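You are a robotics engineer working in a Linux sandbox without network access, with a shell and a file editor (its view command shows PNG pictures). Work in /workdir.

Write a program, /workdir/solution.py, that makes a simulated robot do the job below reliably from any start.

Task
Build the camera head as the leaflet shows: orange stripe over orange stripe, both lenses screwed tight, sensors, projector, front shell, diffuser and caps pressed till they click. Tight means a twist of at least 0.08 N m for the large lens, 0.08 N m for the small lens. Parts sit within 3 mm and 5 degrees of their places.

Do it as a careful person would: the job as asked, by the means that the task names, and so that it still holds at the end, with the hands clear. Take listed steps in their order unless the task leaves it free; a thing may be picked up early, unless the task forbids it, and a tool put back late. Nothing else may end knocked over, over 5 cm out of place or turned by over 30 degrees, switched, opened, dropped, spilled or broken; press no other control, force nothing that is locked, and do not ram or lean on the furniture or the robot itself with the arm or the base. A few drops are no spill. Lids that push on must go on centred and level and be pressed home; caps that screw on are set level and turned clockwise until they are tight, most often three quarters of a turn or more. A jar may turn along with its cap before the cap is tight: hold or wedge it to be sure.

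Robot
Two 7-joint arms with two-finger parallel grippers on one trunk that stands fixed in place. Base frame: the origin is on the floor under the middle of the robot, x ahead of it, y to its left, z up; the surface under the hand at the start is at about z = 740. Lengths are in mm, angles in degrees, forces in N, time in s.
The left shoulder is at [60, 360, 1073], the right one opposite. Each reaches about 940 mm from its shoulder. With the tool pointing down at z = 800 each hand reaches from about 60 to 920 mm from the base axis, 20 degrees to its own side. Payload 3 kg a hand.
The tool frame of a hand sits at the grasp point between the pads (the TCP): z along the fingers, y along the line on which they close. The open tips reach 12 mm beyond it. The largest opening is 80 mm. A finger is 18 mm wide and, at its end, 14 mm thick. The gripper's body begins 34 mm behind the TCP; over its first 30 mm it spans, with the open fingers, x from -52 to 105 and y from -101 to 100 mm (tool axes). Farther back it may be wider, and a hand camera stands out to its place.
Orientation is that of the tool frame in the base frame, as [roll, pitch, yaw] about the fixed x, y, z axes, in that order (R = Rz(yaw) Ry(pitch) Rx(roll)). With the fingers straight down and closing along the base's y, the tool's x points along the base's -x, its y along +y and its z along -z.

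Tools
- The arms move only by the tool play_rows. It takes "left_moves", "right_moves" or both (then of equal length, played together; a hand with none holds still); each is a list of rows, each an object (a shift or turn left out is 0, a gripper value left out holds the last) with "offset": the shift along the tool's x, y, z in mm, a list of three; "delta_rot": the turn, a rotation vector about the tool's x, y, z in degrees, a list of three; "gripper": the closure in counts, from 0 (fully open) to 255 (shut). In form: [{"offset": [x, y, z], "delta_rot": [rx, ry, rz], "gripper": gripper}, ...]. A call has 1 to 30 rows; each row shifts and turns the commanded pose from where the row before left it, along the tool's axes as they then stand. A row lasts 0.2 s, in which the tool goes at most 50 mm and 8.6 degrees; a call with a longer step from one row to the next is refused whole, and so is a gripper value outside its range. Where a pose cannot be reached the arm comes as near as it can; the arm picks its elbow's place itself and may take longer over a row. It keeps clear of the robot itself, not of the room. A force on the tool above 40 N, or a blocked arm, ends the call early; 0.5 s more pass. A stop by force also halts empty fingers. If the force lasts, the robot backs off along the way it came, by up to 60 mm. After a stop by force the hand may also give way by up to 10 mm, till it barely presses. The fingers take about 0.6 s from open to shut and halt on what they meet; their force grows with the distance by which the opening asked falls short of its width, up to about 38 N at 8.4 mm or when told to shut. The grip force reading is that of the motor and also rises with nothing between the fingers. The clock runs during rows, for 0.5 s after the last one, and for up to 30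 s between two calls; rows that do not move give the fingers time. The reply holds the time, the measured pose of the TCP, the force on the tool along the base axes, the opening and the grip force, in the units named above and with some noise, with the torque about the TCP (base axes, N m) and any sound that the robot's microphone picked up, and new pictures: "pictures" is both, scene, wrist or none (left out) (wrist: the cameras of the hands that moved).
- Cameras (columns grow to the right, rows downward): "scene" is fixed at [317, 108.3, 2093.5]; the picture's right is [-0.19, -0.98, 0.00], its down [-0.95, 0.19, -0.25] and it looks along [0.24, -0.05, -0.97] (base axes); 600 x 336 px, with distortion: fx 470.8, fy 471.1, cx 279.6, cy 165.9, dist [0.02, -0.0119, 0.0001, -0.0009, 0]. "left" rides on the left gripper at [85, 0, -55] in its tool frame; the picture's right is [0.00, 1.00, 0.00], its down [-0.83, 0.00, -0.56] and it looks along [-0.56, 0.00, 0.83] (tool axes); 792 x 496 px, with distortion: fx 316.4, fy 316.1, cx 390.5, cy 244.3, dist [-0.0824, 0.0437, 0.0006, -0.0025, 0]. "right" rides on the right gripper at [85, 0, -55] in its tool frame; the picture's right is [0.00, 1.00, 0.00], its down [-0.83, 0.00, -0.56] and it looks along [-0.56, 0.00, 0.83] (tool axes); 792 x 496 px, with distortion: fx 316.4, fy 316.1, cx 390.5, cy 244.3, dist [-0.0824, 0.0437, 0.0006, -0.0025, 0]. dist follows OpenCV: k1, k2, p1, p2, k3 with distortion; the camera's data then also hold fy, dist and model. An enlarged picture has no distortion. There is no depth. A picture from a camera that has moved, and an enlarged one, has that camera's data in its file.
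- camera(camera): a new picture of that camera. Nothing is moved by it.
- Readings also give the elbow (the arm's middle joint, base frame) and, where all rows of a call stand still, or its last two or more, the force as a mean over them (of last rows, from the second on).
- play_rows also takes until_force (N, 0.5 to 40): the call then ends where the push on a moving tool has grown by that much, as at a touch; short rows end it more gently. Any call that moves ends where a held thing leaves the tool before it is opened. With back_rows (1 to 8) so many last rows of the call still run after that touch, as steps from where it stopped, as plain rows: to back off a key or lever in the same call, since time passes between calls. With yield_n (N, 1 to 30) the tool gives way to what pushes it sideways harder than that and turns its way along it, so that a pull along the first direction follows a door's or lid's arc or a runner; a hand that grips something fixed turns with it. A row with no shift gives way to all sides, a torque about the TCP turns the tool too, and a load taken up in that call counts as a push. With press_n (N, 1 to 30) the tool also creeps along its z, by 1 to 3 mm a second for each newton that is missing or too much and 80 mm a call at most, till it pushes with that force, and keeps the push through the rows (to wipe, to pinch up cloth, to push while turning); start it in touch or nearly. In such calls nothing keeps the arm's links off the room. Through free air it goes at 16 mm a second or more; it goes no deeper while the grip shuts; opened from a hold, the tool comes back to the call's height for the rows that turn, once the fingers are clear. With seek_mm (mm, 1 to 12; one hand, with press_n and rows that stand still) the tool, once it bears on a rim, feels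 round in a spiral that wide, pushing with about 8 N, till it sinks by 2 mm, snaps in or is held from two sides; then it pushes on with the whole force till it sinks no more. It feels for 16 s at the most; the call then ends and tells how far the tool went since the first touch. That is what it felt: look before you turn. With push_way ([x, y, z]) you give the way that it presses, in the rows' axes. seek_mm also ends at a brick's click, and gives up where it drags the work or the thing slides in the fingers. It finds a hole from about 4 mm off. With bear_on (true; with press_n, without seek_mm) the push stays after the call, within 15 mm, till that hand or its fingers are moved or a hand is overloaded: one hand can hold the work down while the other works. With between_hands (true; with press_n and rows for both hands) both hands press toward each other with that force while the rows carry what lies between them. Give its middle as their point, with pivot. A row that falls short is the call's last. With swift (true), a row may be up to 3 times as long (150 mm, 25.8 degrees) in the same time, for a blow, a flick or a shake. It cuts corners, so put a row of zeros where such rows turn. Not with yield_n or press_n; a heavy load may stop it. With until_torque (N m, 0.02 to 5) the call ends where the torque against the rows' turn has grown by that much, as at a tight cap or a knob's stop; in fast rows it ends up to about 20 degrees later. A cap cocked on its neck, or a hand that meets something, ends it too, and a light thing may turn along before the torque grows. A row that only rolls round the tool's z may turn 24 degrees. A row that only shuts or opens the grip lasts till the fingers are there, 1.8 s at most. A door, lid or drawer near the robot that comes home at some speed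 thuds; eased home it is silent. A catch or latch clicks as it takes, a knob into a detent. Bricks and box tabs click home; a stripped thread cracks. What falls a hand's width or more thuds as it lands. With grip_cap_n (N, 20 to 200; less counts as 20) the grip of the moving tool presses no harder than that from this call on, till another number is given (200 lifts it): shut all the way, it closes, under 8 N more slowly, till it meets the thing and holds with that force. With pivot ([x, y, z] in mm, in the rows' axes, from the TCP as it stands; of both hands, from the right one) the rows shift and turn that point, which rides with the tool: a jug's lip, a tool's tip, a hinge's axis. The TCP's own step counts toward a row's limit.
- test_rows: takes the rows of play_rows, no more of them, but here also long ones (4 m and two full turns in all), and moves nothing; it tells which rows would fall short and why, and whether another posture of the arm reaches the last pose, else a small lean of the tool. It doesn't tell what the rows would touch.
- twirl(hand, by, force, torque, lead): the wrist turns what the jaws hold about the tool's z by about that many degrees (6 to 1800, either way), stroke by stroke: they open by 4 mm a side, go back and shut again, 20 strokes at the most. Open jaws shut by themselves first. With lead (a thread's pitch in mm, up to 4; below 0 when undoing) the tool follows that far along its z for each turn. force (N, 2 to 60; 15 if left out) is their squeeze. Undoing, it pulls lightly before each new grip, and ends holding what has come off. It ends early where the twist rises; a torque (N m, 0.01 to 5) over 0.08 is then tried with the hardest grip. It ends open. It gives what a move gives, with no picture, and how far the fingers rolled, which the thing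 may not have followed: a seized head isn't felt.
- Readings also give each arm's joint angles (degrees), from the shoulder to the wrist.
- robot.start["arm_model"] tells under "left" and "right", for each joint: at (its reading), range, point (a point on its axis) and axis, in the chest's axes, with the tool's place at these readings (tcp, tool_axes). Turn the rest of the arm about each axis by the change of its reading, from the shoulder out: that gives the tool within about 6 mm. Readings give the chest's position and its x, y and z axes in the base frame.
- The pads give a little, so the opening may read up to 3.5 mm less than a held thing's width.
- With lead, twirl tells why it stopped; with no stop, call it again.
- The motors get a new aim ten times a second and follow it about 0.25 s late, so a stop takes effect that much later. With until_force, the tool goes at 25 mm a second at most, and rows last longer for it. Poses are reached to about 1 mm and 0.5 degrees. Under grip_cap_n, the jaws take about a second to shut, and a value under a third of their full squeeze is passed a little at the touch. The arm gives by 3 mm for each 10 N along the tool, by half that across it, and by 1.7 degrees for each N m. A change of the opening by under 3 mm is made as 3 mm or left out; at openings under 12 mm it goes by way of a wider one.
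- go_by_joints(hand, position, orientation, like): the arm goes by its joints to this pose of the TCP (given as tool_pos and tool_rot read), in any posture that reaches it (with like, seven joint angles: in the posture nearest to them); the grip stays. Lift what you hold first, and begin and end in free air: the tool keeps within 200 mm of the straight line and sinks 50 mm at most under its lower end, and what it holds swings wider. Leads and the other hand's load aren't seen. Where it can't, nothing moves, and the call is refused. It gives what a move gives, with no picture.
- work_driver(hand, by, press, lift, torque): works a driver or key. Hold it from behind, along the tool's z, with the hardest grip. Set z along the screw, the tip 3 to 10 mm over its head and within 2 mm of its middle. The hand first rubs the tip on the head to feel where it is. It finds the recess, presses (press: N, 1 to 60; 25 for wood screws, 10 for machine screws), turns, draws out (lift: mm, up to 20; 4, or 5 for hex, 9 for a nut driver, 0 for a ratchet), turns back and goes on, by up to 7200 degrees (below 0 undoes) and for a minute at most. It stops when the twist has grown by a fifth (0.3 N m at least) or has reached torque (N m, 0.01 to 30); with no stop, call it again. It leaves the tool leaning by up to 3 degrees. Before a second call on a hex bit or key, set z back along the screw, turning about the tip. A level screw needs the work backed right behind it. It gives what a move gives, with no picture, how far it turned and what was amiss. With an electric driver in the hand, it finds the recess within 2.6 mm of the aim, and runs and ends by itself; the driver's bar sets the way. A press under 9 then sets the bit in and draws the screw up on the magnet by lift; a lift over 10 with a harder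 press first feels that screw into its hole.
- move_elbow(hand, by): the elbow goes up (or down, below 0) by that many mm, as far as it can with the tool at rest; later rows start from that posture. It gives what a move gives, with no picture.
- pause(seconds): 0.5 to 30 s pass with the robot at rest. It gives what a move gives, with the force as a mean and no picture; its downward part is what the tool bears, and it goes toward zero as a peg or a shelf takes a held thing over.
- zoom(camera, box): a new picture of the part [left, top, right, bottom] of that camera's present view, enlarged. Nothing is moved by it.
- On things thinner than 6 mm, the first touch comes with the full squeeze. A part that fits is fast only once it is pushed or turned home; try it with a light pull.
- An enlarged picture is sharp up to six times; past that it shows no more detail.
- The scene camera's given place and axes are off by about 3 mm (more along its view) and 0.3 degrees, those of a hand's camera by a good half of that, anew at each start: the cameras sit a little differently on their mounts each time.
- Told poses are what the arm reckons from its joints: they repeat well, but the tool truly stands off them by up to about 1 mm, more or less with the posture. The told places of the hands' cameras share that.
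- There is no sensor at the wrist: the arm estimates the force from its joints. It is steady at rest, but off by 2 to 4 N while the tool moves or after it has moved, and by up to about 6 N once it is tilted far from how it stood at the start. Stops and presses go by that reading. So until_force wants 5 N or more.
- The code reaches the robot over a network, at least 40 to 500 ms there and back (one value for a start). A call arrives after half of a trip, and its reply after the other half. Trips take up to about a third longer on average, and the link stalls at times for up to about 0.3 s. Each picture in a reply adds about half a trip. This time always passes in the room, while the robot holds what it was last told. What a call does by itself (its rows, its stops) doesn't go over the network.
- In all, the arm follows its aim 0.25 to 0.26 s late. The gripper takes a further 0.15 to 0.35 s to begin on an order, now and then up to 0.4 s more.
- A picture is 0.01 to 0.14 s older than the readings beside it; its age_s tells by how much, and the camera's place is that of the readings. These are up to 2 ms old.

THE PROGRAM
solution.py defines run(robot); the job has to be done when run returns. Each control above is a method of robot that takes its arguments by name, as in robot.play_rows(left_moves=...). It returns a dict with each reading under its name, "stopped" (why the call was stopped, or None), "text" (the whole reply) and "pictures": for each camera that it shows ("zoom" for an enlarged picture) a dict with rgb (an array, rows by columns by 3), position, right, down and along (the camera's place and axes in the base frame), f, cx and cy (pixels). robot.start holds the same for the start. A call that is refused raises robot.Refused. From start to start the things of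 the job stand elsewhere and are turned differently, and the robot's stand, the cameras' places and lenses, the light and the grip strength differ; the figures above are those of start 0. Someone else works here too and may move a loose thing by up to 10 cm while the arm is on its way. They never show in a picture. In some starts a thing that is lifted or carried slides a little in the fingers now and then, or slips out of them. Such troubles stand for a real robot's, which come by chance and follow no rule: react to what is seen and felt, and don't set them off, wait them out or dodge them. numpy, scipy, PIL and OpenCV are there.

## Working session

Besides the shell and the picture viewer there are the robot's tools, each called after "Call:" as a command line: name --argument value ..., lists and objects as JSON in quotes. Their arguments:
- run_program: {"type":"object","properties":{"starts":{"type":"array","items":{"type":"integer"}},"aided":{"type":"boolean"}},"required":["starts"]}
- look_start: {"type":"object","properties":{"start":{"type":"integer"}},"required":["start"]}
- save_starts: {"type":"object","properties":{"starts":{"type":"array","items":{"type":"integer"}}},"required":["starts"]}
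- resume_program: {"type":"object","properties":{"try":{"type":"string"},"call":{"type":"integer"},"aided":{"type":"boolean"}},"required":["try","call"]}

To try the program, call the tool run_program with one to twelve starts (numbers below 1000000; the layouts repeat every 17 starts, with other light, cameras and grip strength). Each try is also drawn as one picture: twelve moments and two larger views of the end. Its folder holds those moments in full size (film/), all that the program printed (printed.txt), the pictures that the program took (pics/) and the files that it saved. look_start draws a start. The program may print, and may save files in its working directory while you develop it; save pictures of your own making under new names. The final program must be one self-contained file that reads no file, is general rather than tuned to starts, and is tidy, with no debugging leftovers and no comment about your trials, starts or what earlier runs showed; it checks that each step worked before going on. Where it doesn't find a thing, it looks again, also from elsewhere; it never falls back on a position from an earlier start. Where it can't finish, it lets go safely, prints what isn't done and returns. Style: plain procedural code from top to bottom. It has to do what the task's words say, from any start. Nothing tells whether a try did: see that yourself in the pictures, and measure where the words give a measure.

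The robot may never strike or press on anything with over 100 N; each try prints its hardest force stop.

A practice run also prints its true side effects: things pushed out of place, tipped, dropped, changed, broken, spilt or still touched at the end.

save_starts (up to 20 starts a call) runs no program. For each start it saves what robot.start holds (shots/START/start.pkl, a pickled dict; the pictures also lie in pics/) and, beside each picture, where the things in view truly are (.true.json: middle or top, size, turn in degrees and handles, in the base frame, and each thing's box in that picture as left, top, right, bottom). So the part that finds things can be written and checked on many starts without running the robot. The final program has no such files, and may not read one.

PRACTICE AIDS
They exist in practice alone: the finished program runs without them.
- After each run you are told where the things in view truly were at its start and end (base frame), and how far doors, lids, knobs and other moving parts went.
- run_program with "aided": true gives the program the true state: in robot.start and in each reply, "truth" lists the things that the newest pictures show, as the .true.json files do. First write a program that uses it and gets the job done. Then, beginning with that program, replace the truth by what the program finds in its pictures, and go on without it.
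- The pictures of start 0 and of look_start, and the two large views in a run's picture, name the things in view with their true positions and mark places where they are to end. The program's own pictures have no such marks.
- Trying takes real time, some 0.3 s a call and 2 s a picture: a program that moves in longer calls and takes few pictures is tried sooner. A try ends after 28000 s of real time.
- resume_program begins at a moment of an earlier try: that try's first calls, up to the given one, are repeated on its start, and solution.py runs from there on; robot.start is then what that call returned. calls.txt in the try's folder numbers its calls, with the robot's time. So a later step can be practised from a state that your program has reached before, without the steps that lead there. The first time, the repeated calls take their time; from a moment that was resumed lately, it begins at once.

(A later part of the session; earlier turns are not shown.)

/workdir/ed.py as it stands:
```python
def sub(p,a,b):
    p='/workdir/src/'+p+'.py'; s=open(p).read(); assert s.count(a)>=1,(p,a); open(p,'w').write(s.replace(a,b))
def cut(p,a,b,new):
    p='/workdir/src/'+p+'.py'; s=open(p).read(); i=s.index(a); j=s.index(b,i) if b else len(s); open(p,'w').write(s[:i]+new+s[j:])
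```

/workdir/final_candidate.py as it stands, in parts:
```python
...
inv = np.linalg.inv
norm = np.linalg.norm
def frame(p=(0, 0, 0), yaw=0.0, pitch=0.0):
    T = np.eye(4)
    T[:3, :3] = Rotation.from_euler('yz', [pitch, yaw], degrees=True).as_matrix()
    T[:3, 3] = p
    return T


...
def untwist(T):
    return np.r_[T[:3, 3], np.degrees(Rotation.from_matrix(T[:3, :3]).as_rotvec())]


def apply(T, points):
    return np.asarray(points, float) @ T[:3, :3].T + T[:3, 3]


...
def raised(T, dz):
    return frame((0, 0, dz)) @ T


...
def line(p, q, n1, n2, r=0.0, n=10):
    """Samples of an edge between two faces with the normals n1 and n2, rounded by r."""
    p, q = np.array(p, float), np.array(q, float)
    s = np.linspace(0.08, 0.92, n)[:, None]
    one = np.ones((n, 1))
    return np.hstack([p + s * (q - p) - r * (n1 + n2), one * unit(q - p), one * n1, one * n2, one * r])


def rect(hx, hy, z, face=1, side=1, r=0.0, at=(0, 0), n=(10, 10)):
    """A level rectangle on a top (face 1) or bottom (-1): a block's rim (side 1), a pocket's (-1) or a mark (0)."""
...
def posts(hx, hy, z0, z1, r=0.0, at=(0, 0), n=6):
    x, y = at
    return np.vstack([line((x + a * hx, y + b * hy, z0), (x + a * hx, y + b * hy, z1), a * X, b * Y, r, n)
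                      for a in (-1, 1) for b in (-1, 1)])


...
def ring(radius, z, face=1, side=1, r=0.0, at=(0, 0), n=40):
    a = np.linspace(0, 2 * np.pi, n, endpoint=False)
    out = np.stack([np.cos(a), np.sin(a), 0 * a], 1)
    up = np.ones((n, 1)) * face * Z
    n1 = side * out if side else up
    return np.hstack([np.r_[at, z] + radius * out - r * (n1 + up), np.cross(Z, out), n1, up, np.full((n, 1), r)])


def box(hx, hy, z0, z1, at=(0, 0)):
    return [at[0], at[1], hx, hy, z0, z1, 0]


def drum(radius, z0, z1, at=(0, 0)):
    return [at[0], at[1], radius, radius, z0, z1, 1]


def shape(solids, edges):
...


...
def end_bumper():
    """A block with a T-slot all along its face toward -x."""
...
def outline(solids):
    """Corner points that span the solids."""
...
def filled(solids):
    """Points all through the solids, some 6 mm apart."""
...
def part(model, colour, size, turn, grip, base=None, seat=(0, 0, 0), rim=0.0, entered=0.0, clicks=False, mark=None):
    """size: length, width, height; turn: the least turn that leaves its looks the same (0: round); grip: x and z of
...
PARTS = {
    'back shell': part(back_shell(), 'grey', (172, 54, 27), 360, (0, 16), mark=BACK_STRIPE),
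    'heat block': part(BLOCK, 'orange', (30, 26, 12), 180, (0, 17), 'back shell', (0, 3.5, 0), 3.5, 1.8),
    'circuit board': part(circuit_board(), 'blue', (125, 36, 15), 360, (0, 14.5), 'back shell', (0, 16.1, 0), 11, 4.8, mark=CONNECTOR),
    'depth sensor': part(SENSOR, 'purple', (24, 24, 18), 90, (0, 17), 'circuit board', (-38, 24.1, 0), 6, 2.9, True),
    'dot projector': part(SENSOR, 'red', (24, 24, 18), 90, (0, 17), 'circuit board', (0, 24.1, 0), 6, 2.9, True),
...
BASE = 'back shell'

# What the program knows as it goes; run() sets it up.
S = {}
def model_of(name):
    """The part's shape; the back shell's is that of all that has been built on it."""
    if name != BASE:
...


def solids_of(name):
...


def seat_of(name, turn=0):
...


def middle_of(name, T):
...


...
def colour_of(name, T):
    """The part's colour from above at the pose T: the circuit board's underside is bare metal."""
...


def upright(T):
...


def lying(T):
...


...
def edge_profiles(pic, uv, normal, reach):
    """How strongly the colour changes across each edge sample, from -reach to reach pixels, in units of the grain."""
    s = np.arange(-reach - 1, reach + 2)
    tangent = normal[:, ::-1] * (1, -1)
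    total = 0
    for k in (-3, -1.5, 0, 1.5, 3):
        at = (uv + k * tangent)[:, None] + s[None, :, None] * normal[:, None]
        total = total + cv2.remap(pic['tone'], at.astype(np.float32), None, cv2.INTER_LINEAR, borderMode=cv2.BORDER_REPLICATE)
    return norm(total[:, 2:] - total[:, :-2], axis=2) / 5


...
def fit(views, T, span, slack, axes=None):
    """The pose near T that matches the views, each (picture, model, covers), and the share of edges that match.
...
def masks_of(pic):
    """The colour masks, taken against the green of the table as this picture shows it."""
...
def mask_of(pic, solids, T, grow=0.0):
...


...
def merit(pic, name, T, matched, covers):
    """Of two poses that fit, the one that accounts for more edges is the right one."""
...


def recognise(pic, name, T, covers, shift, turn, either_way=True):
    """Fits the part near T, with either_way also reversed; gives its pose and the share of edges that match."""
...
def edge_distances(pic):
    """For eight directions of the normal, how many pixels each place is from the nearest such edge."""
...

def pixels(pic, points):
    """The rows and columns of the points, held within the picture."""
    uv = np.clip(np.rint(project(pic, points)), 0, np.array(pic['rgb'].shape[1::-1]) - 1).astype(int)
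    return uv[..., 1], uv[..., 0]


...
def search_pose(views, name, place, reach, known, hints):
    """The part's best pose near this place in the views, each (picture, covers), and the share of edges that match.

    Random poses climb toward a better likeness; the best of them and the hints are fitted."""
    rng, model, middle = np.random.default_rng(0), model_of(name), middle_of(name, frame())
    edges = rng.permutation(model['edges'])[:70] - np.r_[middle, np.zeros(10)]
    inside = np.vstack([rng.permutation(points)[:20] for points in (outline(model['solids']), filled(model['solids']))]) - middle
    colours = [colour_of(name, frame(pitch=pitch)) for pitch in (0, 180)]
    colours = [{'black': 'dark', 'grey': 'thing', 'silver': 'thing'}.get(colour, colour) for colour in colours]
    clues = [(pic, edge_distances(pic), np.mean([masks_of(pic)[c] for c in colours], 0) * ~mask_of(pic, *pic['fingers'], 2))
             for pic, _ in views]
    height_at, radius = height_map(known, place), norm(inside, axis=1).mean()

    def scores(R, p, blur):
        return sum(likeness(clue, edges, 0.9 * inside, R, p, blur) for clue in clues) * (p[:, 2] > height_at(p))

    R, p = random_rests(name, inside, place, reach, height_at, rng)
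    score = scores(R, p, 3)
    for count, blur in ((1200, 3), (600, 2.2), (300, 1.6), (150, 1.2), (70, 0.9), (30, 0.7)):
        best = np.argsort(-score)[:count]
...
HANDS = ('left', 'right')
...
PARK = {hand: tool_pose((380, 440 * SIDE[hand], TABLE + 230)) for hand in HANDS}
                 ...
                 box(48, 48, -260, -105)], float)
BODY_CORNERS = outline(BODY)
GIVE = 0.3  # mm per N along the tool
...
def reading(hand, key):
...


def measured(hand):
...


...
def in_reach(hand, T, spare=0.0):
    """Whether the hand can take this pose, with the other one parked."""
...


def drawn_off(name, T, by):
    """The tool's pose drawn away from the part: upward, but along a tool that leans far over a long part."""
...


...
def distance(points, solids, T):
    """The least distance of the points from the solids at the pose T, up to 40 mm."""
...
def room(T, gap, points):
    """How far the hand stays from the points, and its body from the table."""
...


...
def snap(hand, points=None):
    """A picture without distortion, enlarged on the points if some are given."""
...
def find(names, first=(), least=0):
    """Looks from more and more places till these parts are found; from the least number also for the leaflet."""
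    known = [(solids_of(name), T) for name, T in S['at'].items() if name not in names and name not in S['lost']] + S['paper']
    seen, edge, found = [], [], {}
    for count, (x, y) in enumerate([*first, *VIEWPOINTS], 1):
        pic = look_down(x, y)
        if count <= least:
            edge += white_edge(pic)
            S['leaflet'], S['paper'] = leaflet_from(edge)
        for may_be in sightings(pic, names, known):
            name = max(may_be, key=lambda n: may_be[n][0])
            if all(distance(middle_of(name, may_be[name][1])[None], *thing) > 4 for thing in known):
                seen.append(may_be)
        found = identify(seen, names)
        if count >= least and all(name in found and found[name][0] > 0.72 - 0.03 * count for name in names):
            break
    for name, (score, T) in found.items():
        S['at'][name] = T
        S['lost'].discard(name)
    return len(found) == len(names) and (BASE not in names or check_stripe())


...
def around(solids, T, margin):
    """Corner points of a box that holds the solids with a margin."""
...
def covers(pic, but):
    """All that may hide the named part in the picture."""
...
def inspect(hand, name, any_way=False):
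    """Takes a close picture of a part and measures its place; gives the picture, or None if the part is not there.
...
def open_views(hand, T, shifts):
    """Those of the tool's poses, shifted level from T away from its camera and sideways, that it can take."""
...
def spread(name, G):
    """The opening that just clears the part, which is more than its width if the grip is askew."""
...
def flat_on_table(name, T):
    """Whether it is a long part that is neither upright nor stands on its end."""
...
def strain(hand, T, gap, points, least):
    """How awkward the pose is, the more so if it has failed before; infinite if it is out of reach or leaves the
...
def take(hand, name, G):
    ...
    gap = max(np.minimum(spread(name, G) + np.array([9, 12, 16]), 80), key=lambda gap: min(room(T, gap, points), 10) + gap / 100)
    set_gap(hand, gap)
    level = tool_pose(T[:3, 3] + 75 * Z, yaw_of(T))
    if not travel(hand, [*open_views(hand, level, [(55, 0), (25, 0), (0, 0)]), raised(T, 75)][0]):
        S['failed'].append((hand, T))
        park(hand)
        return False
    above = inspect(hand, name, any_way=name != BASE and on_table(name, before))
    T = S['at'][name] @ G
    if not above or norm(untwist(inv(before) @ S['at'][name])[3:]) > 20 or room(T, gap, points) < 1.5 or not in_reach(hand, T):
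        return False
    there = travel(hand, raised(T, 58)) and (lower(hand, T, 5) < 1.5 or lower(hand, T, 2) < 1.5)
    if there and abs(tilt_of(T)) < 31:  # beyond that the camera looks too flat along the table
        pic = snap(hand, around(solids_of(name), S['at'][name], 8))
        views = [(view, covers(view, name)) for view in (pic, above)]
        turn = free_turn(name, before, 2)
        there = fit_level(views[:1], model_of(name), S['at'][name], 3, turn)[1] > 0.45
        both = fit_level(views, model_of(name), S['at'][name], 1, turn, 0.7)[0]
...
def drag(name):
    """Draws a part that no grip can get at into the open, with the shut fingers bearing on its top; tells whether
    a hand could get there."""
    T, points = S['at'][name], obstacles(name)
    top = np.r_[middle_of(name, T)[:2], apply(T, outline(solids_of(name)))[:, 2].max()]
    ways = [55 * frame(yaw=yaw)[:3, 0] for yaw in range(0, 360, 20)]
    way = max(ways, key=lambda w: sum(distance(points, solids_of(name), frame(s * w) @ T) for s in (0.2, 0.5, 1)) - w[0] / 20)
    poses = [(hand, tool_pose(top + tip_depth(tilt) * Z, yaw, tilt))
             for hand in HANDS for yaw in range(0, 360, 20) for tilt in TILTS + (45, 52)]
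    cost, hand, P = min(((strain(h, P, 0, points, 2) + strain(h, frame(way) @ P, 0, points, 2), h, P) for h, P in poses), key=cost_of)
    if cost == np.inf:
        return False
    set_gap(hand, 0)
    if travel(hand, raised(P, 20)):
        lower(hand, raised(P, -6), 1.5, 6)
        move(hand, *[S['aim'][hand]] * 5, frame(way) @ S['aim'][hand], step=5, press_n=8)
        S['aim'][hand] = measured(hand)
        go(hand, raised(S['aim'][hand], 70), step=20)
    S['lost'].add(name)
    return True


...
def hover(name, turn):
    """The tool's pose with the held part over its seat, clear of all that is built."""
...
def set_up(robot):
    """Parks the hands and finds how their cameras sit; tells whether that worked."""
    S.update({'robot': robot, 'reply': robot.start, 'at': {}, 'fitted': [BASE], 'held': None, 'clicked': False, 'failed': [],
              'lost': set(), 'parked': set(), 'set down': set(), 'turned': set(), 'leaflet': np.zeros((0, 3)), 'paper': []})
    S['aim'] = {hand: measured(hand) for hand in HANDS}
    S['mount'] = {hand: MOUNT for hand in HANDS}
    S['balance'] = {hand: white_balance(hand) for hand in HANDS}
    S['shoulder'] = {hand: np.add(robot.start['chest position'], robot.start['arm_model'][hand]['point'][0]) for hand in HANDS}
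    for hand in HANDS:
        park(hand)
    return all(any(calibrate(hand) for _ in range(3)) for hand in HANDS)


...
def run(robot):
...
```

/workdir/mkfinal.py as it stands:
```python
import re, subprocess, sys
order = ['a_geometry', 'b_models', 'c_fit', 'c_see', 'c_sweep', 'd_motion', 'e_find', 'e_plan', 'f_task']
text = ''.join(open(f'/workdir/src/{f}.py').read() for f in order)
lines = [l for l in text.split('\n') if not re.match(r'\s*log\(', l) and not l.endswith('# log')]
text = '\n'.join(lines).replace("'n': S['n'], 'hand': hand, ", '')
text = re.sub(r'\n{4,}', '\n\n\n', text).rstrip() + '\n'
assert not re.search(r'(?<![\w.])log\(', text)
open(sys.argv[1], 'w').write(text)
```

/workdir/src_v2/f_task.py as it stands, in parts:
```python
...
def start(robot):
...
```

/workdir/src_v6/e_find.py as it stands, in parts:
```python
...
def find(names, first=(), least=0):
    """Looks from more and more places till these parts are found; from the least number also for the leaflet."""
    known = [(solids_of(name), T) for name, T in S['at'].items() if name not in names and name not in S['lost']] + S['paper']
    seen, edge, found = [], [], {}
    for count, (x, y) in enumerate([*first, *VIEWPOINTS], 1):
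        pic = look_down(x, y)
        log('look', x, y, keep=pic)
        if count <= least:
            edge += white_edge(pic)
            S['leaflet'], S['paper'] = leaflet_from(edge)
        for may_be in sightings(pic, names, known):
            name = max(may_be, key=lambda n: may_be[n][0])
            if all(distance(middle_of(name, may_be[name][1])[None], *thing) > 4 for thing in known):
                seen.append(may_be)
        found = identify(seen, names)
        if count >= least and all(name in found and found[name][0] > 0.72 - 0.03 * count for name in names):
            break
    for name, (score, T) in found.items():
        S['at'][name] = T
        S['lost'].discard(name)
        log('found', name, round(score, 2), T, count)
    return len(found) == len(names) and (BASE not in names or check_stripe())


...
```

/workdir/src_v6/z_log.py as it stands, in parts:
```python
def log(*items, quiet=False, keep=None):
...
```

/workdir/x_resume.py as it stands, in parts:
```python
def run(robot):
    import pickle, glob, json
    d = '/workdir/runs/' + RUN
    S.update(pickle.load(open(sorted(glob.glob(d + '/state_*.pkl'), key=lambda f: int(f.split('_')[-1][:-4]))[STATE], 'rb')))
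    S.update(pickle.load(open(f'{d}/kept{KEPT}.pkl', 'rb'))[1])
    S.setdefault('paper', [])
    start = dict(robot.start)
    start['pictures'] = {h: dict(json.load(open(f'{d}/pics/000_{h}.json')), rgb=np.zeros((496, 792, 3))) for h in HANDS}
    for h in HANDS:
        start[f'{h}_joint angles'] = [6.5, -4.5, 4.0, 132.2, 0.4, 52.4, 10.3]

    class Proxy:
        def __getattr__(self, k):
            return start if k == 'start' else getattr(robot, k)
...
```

```bash
cd /workdir; rm -rf src_v7; cp -r src src_v7; awk 'length>120 {print FILENAME":"FNR": "length}' src/[a-f]_*.py | wc -l;  awk 'length>120 && !/^ *log\(/ {print FILENAME":"FNR":"$0}' src/[a-f]_*.py | sed 's/src\///'
```

```text
45
b_models.py:81:        edges += [line((s * 50.7, -20, 15), (s * 50.7, 20, 15), -s * X, Z), ring(1.5, 26.7, side=0, at=(s * 57, -10), n=10)]
b_models.py:98:    edges = [rect(69.6, 26.9, 36.3, n=(30, 14)), rect(69.5, 26.8, 0, -1, r=0.6, n=(24, 12)), posts(69.5, 26.8, 0, 34, 0.6),
b_models.py:134:                 [ring(radius - 0.7, 12.3, n=56), ring(radius - 0.3, 0.3, -1, n=56), ring(radius - 2.7, 0, -1, -1, n=56)])
b_models.py:160:SENSOR = shape([box(12, 12, 0, 15), drum(7.5, 15, 18)], [cuboid(12, 12, 0, 15.1, 1.1), ring(7.5, 18.1), ring(7.5, 15.1, -1)])
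b_models.py:161:BLOCK = shape([box(15, 13, 1, 11)], [rect(15, 13, 11), rect(15, 13, 1.2, -1), posts(15, 13, 1, 11), rect(14, 12, 12.1, side=0)])
b_models.py:206:    'circuit board': part(circuit_board(), 'blue', (125, 36, 15), 360, (0, 14.5), 'back shell', (0, 16.1, 0), 11, 4.8, mark=CONNECTOR),
b_models.py:210:    'front shell': part(front_shell(), 'grey', (153, 54, 36), 360, (0, 27), 'back shell', (0, 13.7, 0), 7, 3.2, True, FRONT_STRIPE),
b_models.py:211:    'first bumper': part(end_bumper(), 'blue', (16, 50, 44), 360, (2.7, 37), 'front shell', (-78, 3, 180), 41, 33, mark=SLOT),
b_models.py:212:    'second bumper': part(end_bumper(), 'blue', (16, 50, 44), 360, (2.7, 37), 'front shell', (78, 3, 0), 41, 33, mark=SLOT),
c_fit.py:69:    keep = (weight > 0) & (uv > 4).all(1) & (uv < (width - 5, height - 5)).all(1) & (norm(tangent, axis=1) > 0.25 * scale)
c_fit.py:87:        total = total + cv2.remap(pic['tone'], at.astype(np.float32), None, cv2.INTER_LINEAR, borderMode=cv2.BORDER_REPLICATE)
c_see.py:184:                    T, matched = recognise(pic, name, T, covers, 2, 14 if lying(T) else 5, lying(T) or PARTS[name]['mark'])
c_sweep.py:63:    inside = np.vstack([rng.permutation(points)[:20] for points in (outline(model['solids']), filled(model['solids']))]) - middle
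c_sweep.py:66:    clues = [(pic, edge_distances(pic), np.mean([masks_of(pic)[c] for c in colours], 0) * ~mask_of(pic, *pic['fingers'], 2))
c_sweep.py:85:    guesses = [twist(np.r_[p[i], Rotation.from_matrix(R[i]).as_rotvec(degrees=True)]) @ frame(-middle) for i in np.argsort(-score)[:12]]
c_sweep.py:92:        fits = [fit([(pic, model, covers) for pic, covers in views], T, np.zeros(6), (3, 3, 3, 8, 8, 8), frame(middle_of(name, T)))
c_sweep.py:96:        fits.sort(key=lambda f: -sum(merit(pic, name, *f, covers) for pic, covers in views) * (1 + 0.05 * upright(f[0])))
d_motion.py:10:BODY = np.array([box(22, 101, -70, -34), box(30, 104, -110, -70), box(13, 14, -88, -51, (87, 0)), box(6, 14, -80, -57, (105, 0)),
d_motion.py:65:    return (260 < stretch(hand, T) < 708 - spare and abs(wrist_turn(hand, T)) < 156 - spare and tip_and_wrist[1, 0] > 230
d_motion.py:81:    return np.vstack([S['leaflet']] + [apply(T, filled(solids_of(name))) for name, T in S['at'].items() if name not in but])
d_motion.py:218:                S['reply'] = S['robot'].go_by_joints(hand=hand, position=PARK[hand][:3, 3].tolist(), orientation=[180, 0, 180],
d_motion.py:255:    return {'n': S['n'], 'hand': hand, 'rgb': rgb, 'tone': tone_of(rgb), 'f': picture['f'], 'cx': picture['cx'], 'cy': picture['cy'],
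e_find.py:22:    known = [(solids_of(name), T) for name, T in S['at'].items() if name not in names and name not in S['lost']] + S['paper']
e_find.py:94:    places = [middle_of(name, S['at'][name])[:2]] * sighted + [T[:2, 3] for n, T in S['at'].items() if 'shell' in n and n != name]
e_plan.py:41:    The camera is toward the end that is to come up, and the hand leans so that it can lean a quarter turn the other way."""
e_plan.py:59:    point = np.r_[middle_of(name, T)[:2], max(heights.max() - (2 if flat_on_table(name, T) else 12), heights.min() + 14)]
e_plan.py:204:            if cost < best[0] and distance(points, solids_of(name), T) > 15 and in_reach(hand, drawn_off(name, T @ G, 50)):
f_task.py:29:    gap = max(np.minimum(spread(name, G) + np.array([9, 12, 16]), 80), key=lambda gap: min(room(T, gap, points), 10) + gap / 100)
f_task.py:38:    if not above or norm(untwist(inv(before) @ S['at'][name])[3:]) > 20 or room(T, gap, points) < 1.5 or not in_reach(hand, T):
f_task.py:94:    stays, *comes = [fit([(pic, model_of(name), [pic['fingers']])], T, (2, 2, 2, 0, 0, 0), (2,) * 6, pic['tool'])[1] for T in poses]
f_task.py:128:            # On its end the front shell stands on a rail, and would rock over if it were set down leaning to its open side.
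f_task.py:164:    way = max(ways, key=lambda w: sum(distance(points, solids_of(name), frame(s * w) @ T) for s in (0.2, 0.5, 1)) - w[0] / 20)
f_task.py:167:    cost, hand, P = min(((strain(h, P, 0, points, 2) + strain(h, frame(way) @ P, 0, points, 2), h, P) for h, P in poses), key=cost_of)
f_task.py:209:        looks = open_views(hand, raised(hover(name, turn), 15), [(55, 0), (30, 0), (0, 50), (0, -50), (-40, 0)])[:1] + [None]
f_task.py:214:        pic = inspect(hand, BASE) if not pics or look is not None else snap(hand, around(solids_of(name), seat_of(name), 28))
f_task.py:343:        fits = [fit([(pic, model_of(name), covers(pic, name))], raised(seat, z), (0, 0, 3.5, 0, 0, 0), (0.3, 0.3, 9, 0.1, 0.1, 0.1))
f_task.py:353:    """Checks that the part in its seat is home, and pushes it if it stands high; one that isn't counts as loose again."""
f_task.py:456:    S.update({'robot': robot, 'reply': robot.start, 'at': {}, 'fitted': [BASE], 'held': None, 'clicked': False, 'failed': [],
f_task.py:457:              'lost': set(), 'parked': set(), 'set down': set(), 'turned': set(), 'leaflet': np.zeros((0, 3)), 'paper': []})
f_task.py:461:    S['shoulder'] = {hand: np.add(robot.start['chest position'], robot.start['arm_model'][hand]['point'][0]) for hand in HANDS}
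```

```bash
cd /workdir; python3 mkfinal.py /tmp/before.py; cat > /tmp/e.py <<'E'
from ed import *
def br(f, head, tail, indent):
    sub(f, head + ' ' + tail, head + '\n' + ' ' * indent + tail)
br('b_models', "edges += [line((s * 50.7, -20, 15), (s * 50.7, 20, 15), -s * X, Z),", "ring(1.5, 26.7", 18)
sub('b_models', """r=0.6, n=(24, 12)), posts(69.5, 26.8, 0, 34, 0.6),
             rect(2.6,""", """r=0.6, n=(24, 12)),
             posts(69.5, 26.8, 0, 34, 0.6), rect(2.6,""")
br('b_models', "ring(radius - 0.3, 0.3, -1, n=56),", "ring(radius - 2.7", 18)
br('b_models', "SENSOR = shape([box(12, 12, 0, 15), drum(7.5, 15, 18)],", "[cuboid", 15)
br('b_models', "BLOCK = shape([box(15, 13, 1, 11)],", "[rect", 14)
br('b_models', "'blue', (125, 36, 15), 360, (0, 14.5),", "'back shell'", 26)
br('b_models', "'grey', (153, 54, 36), 360, (0, 27),", "'back shell'", 24)
br('b_models', "'first bumper': part(end_bumper(), 'blue', (16, 50, 44), 360, (2.7, 37),", "'front shell'", 25)
br('b_models', "'second bumper': part(end_bumper(), 'blue', (16, 50, 44), 360, (2.7, 37),", "'front shell'", 26)
sub('c_fit', """(uv < (width - 5, height - 5)).all(1) & (norm(tangent, axis=1) > 0.25 * scale)
""", """(uv < (width - 5, height - 5)).all(1)
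    keep &= norm(tangent, axis=1) > 0.25 * scale
""")
sub('c_fit', """        at = (uv + k * tangent)[:, None] + s[None, :, None] * normal[:, None]
        total = total + cv2.remap(pic['tone'], at.astype(np.float32), None,""", """        at = np.float32((uv + k * tangent)[:, None] + s[None, :, None] * normal[:, None])
        total = total + cv2.remap(pic['tone'], at, None,""")
sub('c_see', """                    T, matched = recognise(pic, name, T, covers, 2, 14 if lying(T) else 5, lying(T) or PARTS[name]['mark'])
""", """                    either_way = lying(T) or PARTS[name]['mark']
                    T, matched = recognise(pic, name, T, covers, 2, 14 if lying(T) else 5, either_way)
""")
sub('c_sweep', """    inside = np.vstack([rng.permutation(points)[:20] for points in (outline(model['solids']), filled(model['solids']))]) - middle
""", """    inside = np.vstack([rng.permutation(points_of(model['solids']))[:20] for points_of in (outline, filled)]) - middle
""")
cut('c_sweep', "    colours = [colour_of(name, frame(pitch=pitch))", "    height_at, radius =", """    clues = [(pic, edge_distances(pic), colour_map(pic, name)) for pic, _ in views]
""")
sub('c_sweep', '''def pixels(pic, points):''', '''def colour_map(pic, name):
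    """How well each pixel beside the fingers suits the part's colours from above and from below, from 0 to 1."""
    colours = [colour_of(name, frame(pitch=pitch)) for pitch in (0, 180)]
    masks = [masks_of(pic)[{'black': 'dark', 'grey': 'thing', 'silver': 'thing'}.get(c, c)] for c in colours]
    return np.mean(masks, 0) * ~mask_of(pic, *pic['fingers'], 2)


def pixels(pic, points):''')
br('c_sweep', ".as_rotvec(degrees=True)]) @ frame(-middle)", "for i in np.argsort(-score)[:12]]", 15)
sub('c_sweep', """        fits = [fit([(pic, model, covers) for pic, covers in views], T, np.zeros(6), (3, 3, 3, 8, 8, 8), frame(middle_of(name, T)))
                for T in guesses]""", """        fits = [fit([(pic, model, covers) for pic, covers in views], T, np.zeros(6), (3, 3, 3, 8, 8, 8),
                    frame(middle_of(name, T))) for T in guesses]""")
sub('c_sweep', "fits.sort(key=lambda f: -sum(merit(pic, name, *f, covers) for pic, covers in views) * (1 + 0.05 * upright(f[0])))",
    "fits.sort(key=lambda f: -sum(merit(pic, name, *f, hiding) for pic, hiding in views)\n                  * (1 + 0.05 * upright(f[0])))")
cut('d_motion', "BODY = np.array(", "BODY_CORNERS", """BODY = np.array([box(22, 101, -70, -34), box(30, 104, -110, -70), box(13, 14, -88, -51, (87, 0)),
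                 box(6, 14, -80, -57, (105, 0)), box(25, 5, -104, -72, (52, 0)), box(14, 17, -86, -47, (-39, 0)),
                 box(40, 42, -148, -105, (-32, 48)), box(48, 48, -260, -105)], float)
""")
sub('d_motion', """ < 156 - spare and tip_and_wrist[1, 0] > 230
            and norm(""", """ < 156 - spare
            and tip_and_wrist[1, 0] > 230 and norm(""")
sub('d_motion', """    return np.vstack([S['leaflet']] + [apply(T, filled(solids_of(name))) for name, T in S['at'].items() if name not in but])
""", """    parts = [apply(T, filled(solids_of(name))) for name, T in S['at'].items() if name not in but]
    return np.vstack([S['leaflet'], *parts])
""")
sub('d_motion', """position=PARK[hand][:3, 3].tolist(), orientation=[180, 0, 180],
                                                     like=S['robot'].start[f'{hand}_joint angles'])""",
"""position=PARK[hand][:3, 3].tolist(),
                                                     orientation=[180, 0, 180], like=S['posture'][hand])""")
sub('d_motion', """'f': picture['f'], 'cx': picture['cx'], 'cy': picture['cy'],
            'T'""", """'f': picture['f'], 'cx': picture['cx'], 'cy': picture['cy'],
            'T'""")
sub('e_find', """    known = [(solids_of(name), T) for name, T in S['at'].items() if name not in names and name not in S['lost']] + S['paper']
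""", """    known = [(solids_of(name), T) for name, T in S['at'].items() if name not in {*names, *S['lost']}] + S['paper']
""")
sub('e_find', """    places = [middle_of(name, S['at'][name])[:2]] * sighted + [T[:2, 3] for n, T in S['at'].items() if 'shell' in n and n != name]
""", """    places = [middle_of(name, S['at'][name])[:2]] if sighted else []
    places += [T[:2, 3] for n, T in S['at'].items() if 'shell' in n and n != name]
""")
sub('e_find', "for name, (score, T) in found.items():", "for name, (_, T) in found.items():")
sub('e_find', "log('found', name, round(score, 2), T, count)", "log('found', name, round(found[name][0], 2), T, count)")
sub('e_plan', "The camera is toward the end that is to come up, and the hand leans so that it can lean a quarter turn the other way.", "The camera is toward the end that is to come up, and the hand leans so that it can turn that far the other way.")
sub('e_plan', """    point = np.r_[middle_of(name, T)[:2], max(heights.max() - (2 if flat_on_table(name, T) else 12), heights.min() + 14)]
""", """    depth = 2 if flat_on_table(name, T) else 12
    point = np.r_[middle_of(name, T)[:2], max(heights.max() - depth, heights.min() + 14)]
""")
sub('e_plan', """            if cost < best[0] and distance(points, solids_of(name), T) > 15 and in_reach(hand, drawn_off(name, T @ G, 50)):
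""", """            can_leave = in_reach(hand, drawn_off(name, T @ G, 50))
            if cost < best[0] and can_leave and distance(points, solids_of(name), T) > 15:
""")
sub('f_task', """    gap = max(np.minimum(spread(name, G) + np.array([9, 12, 16]), 80), key=lambda gap: min(room(T, gap, points), 10) + gap / 100)
""", """    gaps = np.minimum(spread(name, G) + np.array([9, 12, 16]), 80)
    gap = max(gaps, key=lambda gap: min(room(T, gap, points), 10) + gap / 100)
""")
sub('f_task', """    T = S['at'][name] @ G
    if not above or norm(untwist(inv(before) @ S['at'][name])[3:]) > 20 or room(""", """    T, turned = S['at'][name] @ G, norm(untwist(inv(before) @ S['at'][name])[3:])
    if not above or turned > 20 or room(""")
sub('f_task', """    stays, *comes = [fit([(pic, model_of(name), [pic['fingers']])], T,""", """    views = [(pic, model_of(name), [pic['fingers']])]
    stays, *comes = [fit(views, T,""")
sub('f_task', "# On its end the front shell stands on a rail, and would rock over if it were set down leaning to its open side.", "# On its end the front shell stands on a rail, and rocks over if it is set down leaning to its open side.")
sub('f_task', """    ways = [55 * frame(yaw=yaw)[:3, 0] for yaw in range(0, 360, 20)]
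    way = max(ways, key=lambda w: sum(distance(points, solids_of(name), frame(s * w) @ T) for s in (0.2, 0.5, 1)) - w[0] / 20)
""", """    way = max((55 * frame(yaw=yaw)[:3, 0] for yaw in range(0, 360, 20)),
              key=lambda w: sum(distance(points, solids_of(name), frame(s * w) @ T) for s in (0.2, 0.5, 1)) - w[0] / 20)
""")
sub('f_task', """    cost, hand, P = min(((strain(h, P, 0, points, 2) + strain(h, frame(way) @ P, 0, points, 2), h, P) for h, P in poses), key=cost_of)
""", """    plans = [(strain(h, P, 0, points, 2) + strain(h, frame(way) @ P, 0, points, 2), h, P) for h, P in poses]
    cost, hand, P = min(plans, key=cost_of)
""")
sub('f_task', """        looks = open_views(hand, raised(hover(name, turn), 15), [(55, 0), (30, 0), (0, 50), (0, -50), (-40, 0)])[:1] + [None]
""", """        looks = open_views(hand, raised(hover(name, turn), 15), [(55, 0), (30, 0), (0, 50), (0, -50), (-40, 0)])[:1]
        looks.append(None)  # straight from over the seat
""")
sub('f_task', """        pic = inspect(hand, BASE) if not pics or look is not None else snap(hand, around(solids_of(name), seat_of(name), 28))
        if pic is None:
            return None
        pics.append(pic)
""", """        if pics and look is None:
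            pics.append(snap(hand, around(solids_of(name), seat_of(name), 28)))
        elif pic := inspect(hand, BASE):
            pics.append(pic)
        else:
            return None
""")
sub('f_task', """        fits = [fit([(pic, model_of(name), covers(pic, name))], raised(seat, z),""", """        views = [(pic, model_of(name), covers(pic, name))]
        fits = [fit(views, raised(seat, z),""")
sub('f_task', "Checks that the part in its seat is home, and pushes it if it stands high; one that isn't counts as loose again.", "Checks that the part is home, and pushes it if it stands high; one that isn't home counts as loose again.")
cut('f_task', "    S.update({'robot': robot,", "    S['aim'] = {hand: measured(hand) for hand in HANDS}\n    S['mount']", """    S.update({
        'robot': robot,
        'reply': robot.start,  # the newest readings
        'at': {},  # the poses of the back shell and of the loose parts
        'lost': set(),  # parts that have to be looked for again
        'fitted': [BASE],
        'held': None,  # the part between the fingers, and its pose in the tool frame
        'clicked': False,
        'failed': [],  # hands and poses that did not work for the present part
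        'set down': set(),
        'turned': set(),  # sensors that met their connector's rim and were given a quarter turn
        'parked': set(),
        'leaflet': np.zeros((0, 3)),  # points on the leaflet, to keep clear of
        'paper': [],  # its foot, which the search for parts leaves out
    })
""")
sub('f_task', """    S['shoulder'] = {hand: np.add(robot.start['chest position'], robot.start['arm_model'][hand]['point'][0]) for hand in HANDS}
""", """    S['posture'] = {hand: reading(hand, 'joint angles') for hand in HANDS}
    chest, arms = robot.start['chest position'], robot.start['arm_model']
    S['shoulder'] = {hand: np.add(chest, arms[hand]['point'][0]) for hand in HANDS}
""")
sub('b_models', "# What the program knows as it goes; run() sets it up.", "# What the program knows as it goes; set_up() fills it in.")
E
PYTHONPATH=/workdir python3 /tmp/e.py && python3 mkfinal.py final_candidate.py && python3 -m py_compile final_candidate.py; awk 'length>120' final_candidate.py; wc final_candidate.py
python3 - <<'E'
import ast,difflib
a,b=[ast.unparse(ast.parse(open(f).read())).split('\n') for f in ('/tmp/before.py','/workdir/final_candidate.py')]
for l in difflib.unified_diff(a,b,n=0,lineterm=''):
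    if not l.startswith('@@'): print(l[:190])
E
```

```text
 2052 13307 95329 final_candidate.py
--- 
+++ 
-    keep = (weight > 0) & (uv > 4).all(1) & (uv < (width - 5, height - 5)).all(1) & (norm(tangent, axis=1) > 0.25 * scale)
+    keep = (weight > 0) & (uv > 4).all(1) & (uv < (width - 5, height - 5)).all(1)
+    keep &= norm(tangent, axis=1) > 0.25 * scale
-        at = (uv + k * tangent)[:, None] + s[None, :, None] * normal[:, None]
-        total = total + cv2.remap(pic['tone'], at.astype(np.float32), None, cv2.INTER_LINEAR, borderMode=cv2.BORDER_REPLICATE)
+        at = np.float32((uv + k * tangent)[:, None] + s[None, :, None] * normal[:, None])
+        total = total + cv2.remap(pic['tone'], at, None, cv2.INTER_LINEAR, borderMode=cv2.BORDER_REPLICATE)
-                    T, matched = recognise(pic, name, T, covers, 2, 14 if lying(T) else 5, lying(T) or PARTS[name]['mark'])
+                    either_way = lying(T) or PARTS[name]['mark']
+                    T, matched = recognise(pic, name, T, covers, 2, 14 if lying(T) else 5, either_way)
+def colour_map(pic, name):
+    """How well each pixel beside the fingers suits the part's colours from above and from below, from 0 to 1."""
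+    colours = [colour_of(name, frame(pitch=pitch)) for pitch in (0, 180)]
+    masks = [masks_of(pic)[{'black': 'dark', 'grey': 'thing', 'silver': 'thing'}.get(c, c)] for c in colours]
+    return np.mean(masks, 0) * ~mask_of(pic, *pic['fingers'], 2)
+
-    inside = np.vstack([rng.permutation(points)[:20] for points in (outline(model['solids']), filled(model['solids']))]) - middle
-    colours = [colour_of(name, frame(pitch=pitch)) for pitch in (0, 180)]
-    colours = [{'black': 'dark', 'grey': 'thing', 'silver': 'thing'}.get(colour, colour) for colour in colours]
-    clues = [(pic, edge_distances(pic), np.mean([masks_of(pic)[c] for c in colours], 0) * ~mask_of(pic, *pic['fingers'], 2)) for pic, _ in views]
+    inside = np.vstack([rng.permutation(points_of(model['solids']))[:20] for points_of in (outline, filled)]) - middle
+    clues = [(pic, edge_distances(pic), colour_map(pic, name)) for pic, _ in views]
-        fits.sort(key=lambda f: -sum((merit(pic, name, *f, covers) for pic, covers in views)) * (1 + 0.05 * upright(f[0])))
+        fits.sort(key=lambda f: -sum((merit(pic, name, *f, hiding) for pic, hiding in views)) * (1 + 0.05 * upright(f[0])))
-    return np.vstack([S['leaflet']] + [apply(T, filled(solids_of(name))) for name, T in S['at'].items() if name not in but])
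+    parts = [apply(T, filled(solids_of(name))) for name, T in S['at'].items() if name not in but]
+    return np.vstack([S['leaflet'], *parts])
-                S['reply'] = S['robot'].go_by_joints(hand=hand, position=PARK[hand][:3, 3].tolist(), orientation=[180, 0, 180], like=S['robot'].start[f'{hand}_joint angles'])
+                S['reply'] = S['robot'].go_by_joints(hand=hand, position=PARK[hand][:3, 3].tolist(), orientation=[180, 0, 180], like=S['posture'][hand])
-    known = [(solids_of(name), T) for name, T in S['at'].items() if name not in names and name not in S['lost']] + S['paper']
+    known = [(solids_of(name), T) for name, T in S['at'].items() if name not in {*names, *S['lost']}] + S['paper']
-    for name, (score, T) in found.items():
+    for name, (_, T) in found.items():
-    places = [middle_of(name, S['at'][name])[:2]] * sighted + [T[:2, 3] for n, T in S['at'].items() if 'shell' in n and n != name]
+    places = [middle_of(name, S['at'][name])[:2]] if sighted else []
+    places += [T[:2, 3] for n, T in S['at'].items() if 'shell' in n and n != name]
-    The camera is toward the end that is to come up, and the hand leans so that it can lean a quarter turn the other way."""
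+    The camera is toward the end that is to come up, and the hand leans so that it can turn that far the other way."""
-    point = np.r_[middle_of(name, T)[:2], max(heights.max() - (2 if flat_on_table(name, T) else 12), heights.min() + 14)]
+    depth = 2 if flat_on_table(name, T) else 12
+    point = np.r_[middle_of(name, T)[:2], max(heights.max() - depth, heights.min() + 14)]
-            if cost < best[0] and distance(points, solids_of(name), T) > 15 and in_reach(hand, drawn_off(name, T @ G, 50)):
+            can_leave = in_reach(hand, drawn_off(name, T @ G, 50))
+            if cost < best[0] and can_leave and (distance(points, solids_of(name), T) > 15):
-    gap = max(np.minimum(spread(name, G) + np.array([9, 12, 16]), 80), key=lambda gap: min(room(T, gap, points), 10) + gap / 100)
+    gaps = np.minimum(spread(name, G) + np.array([9, 12, 16]), 80)
+    gap = max(gaps, key=lambda gap: min(room(T, gap, points), 10) + gap / 100)
-    T = S['at'][name] @ G
-    if not above or norm(untwist(inv(before) @ S['at'][name])[3:]) > 20 or room(T, gap, points) < 1.5 or (not in_reach(hand, T)):
+    T, turned = (S['at'][name] @ G, norm(untwist(inv(before) @ S['at'][name])[3:]))
+    if not above or turned > 20 or room(T, gap, points) < 1.5 or (not in_reach(hand, T)):
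-    stays, *comes = [fit([(pic, model_of(name), [pic['fingers']])], T, (2, 2, 2, 0, 0, 0), (2,) * 6, pic['tool'])[1] for T in poses]
+    views = [(pic, model_of(name), [pic['fingers']])]
+    stays, *comes = [fit(views, T, (2, 2, 2, 0, 0, 0), (2,) * 6, pic['tool'])[1] for T in poses]
-    ways = [55 * frame(yaw=yaw)[:3, 0] for yaw in range(0, 360, 20)]
-    way = max(ways, key=lambda w: sum((distance(points, solids_of(name), frame(s * w) @ T) for s in (0.2, 0.5, 1))) - w[0] / 20)
+    way = max((55 * frame(yaw=yaw)[:3, 0] for yaw in range(0, 360, 20)), key=lambda w: sum((distance(points, solids_of(name), frame(s * w) @ T) for s in (0.2, 0.5, 1))) - w[0] / 20)
-    cost, hand, P = min(((strain(h, P, 0, points, 2) + strain(h, frame(way) @ P, 0, points, 2), h, P) for h, P in poses), key=cost_of)
+    plans = [(strain(h, P, 0, points, 2) + strain(h, frame(way) @ P, 0, points, 2), h, P) for h, P in poses]
+    cost, hand, P = min(plans, key=cost_of)
-        looks = open_views(hand, raised(hover(name, turn), 15), [(55, 0), (30, 0), (0, 50), (0, -50), (-40, 0)])[:1] + [None]
+        looks = open_views(hand, raised(hover(name, turn), 15), [(55, 0), (30, 0), (0, 50), (0, -50), (-40, 0)])[:1]
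+        looks.append(None)
-        pic = inspect(hand, BASE) if not pics or look is not None else snap(hand, around(solids_of(name), seat_of(name), 28))
-        if pic is None:
+        if pics and look is None:
+            pics.append(snap(hand, around(solids_of(name), seat_of(name), 28)))
+        elif (pic := inspect(hand, BASE)):
+            pics.append(pic)
+        else:
-        pics.append(pic)
-        fits = [fit([(pic, model_of(name), covers(pic, name))], raised(seat, z), (0, 0, 3.5, 0, 0, 0), (0.3, 0.3, 9, 0.1, 0.1, 0.1)) for z in np.arange(0, PARTS[name]['rim'] + 3, 5)]
+        views = [(pic, model_of(name), covers(pic, name))]
+        fits = [fit(views, raised(seat, z), (0, 0, 3.5, 0, 0, 0), (0.3, 0.3, 9, 0.1, 0.1, 0.1)) for z in np.arange(0, PARTS[name]['rim'] + 3, 5)]
-    """Checks that the part in its seat is home, and pushes it if it stands high; one that isn't counts as loose again."""
+    """Checks that the part is home, and pushes it if it stands high; one that isn't home counts as loose again."""
-    S.update({'robot': robot, 'reply': robot.start, 'at': {}, 'fitted': [BASE], 'held': None, 'clicked': False, 'failed': [], 'lost': set(), 'parked': set(), 'set down': set(), 'turned': se
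+    S.update({'robot': robot, 'reply': robot.start, 'at': {}, 'lost': set(), 'fitted': [BASE], 'held': None, 'clicked': False, 'failed': [], 'set down': set(), 'turned': set(), 'parked': se
-    S['shoulder'] = {hand: np.add(robot.start['chest position'], robot.start['arm_model'][hand]['point'][0]) for hand in HANDS}
+    S['posture'] = {hand: reading(hand, 'joint angles') for hand in HANDS}
+    chest, arms = (robot.start['chest position'], robot.start['arm_model'])
+    S['shoulder'] = {hand: np.add(chest, arms[hand]['point'][0]) for hand in HANDS}
```

```bash
cd /workdir; sed -i '1i\\n' src/c_fit.py; python3 mkfinal.py solution.py; python3 -m py_compile solution.py; grep -n -B3 "^# -----" solution.py | grep -v "^--$" | awk -F'[-:]' '{print}' | grep -v "^[0-9]*-$" | cut -c1-130; grep -n "open(\|pickle\|truth\|print(" solution.py; sed -i "s/S.setdefault('paper', \[\])/S.setdefault('paper', []); S['posture'] = {h: [6.5, -4.5, 4.0, 132.2, 0.4, 52.4, 10.3] for h in HANDS}/" x_resume.py; md5sum solution.py; cp solution.py final_v1.py
```

```text
14-TABLE = 740.0
16:# ---------------------------------------------------------------- poses
78-    return np.degrees(np.arctan2(-level[0, 2], -level[2, 2]))
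81:# ---------------------------------------------------------------- shapes of the parts
400-    return turned_about_middle(name, T, 180 * (Z if PARTS[name]['turn'] > 90 else X))
403:# ---------------------------------------------------------------- fitting a shape to the edges in a picture
568-    return pivot @ twist(d) @ local, matched
571:# ---------------------------------------------------------------- finding the parts in a picture
818-    return apply(T, front + sides), [(strip, T @ frame(pitch=26))]
821:# ---------------------------------------------------------------- finding a part that may rest anyhow, also on others
922-    return fits[0] if fits else (frame(), 0.0)
925:# ---------------------------------------------------------------- the arms and the room that they have
1019-    return min(distance(points, hand_solids(gap)[1:], T), distance(points, BODY, T), above_table)
1022:# ---------------------------------------------------------------- moving
1142-    return hand in S['parked']
1145:# ---------------------------------------------------------------- the hand cameras
1187-    return matched > 0.6
1190:# ---------------------------------------------------------------- looking for the parts, and measuring them
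1350-    return inv(pic['tool']) @ T if matched > 0.55 else None
1353:# ---------------------------------------------------------------- choosing grips and places
1563-    return best[1]
1566:# ---------------------------------------------------------------- taking a part and setting it down
1743-    return drag(name)
1746:# ---------------------------------------------------------------- putting a part in
2047:        print('A move was refused:', refusal)
2054:    print('Not fitted: ' + ', '.join(left) if left else 'The camera head is built.')
870497de36403fba47d01fa6661a7c48  solution.py
```

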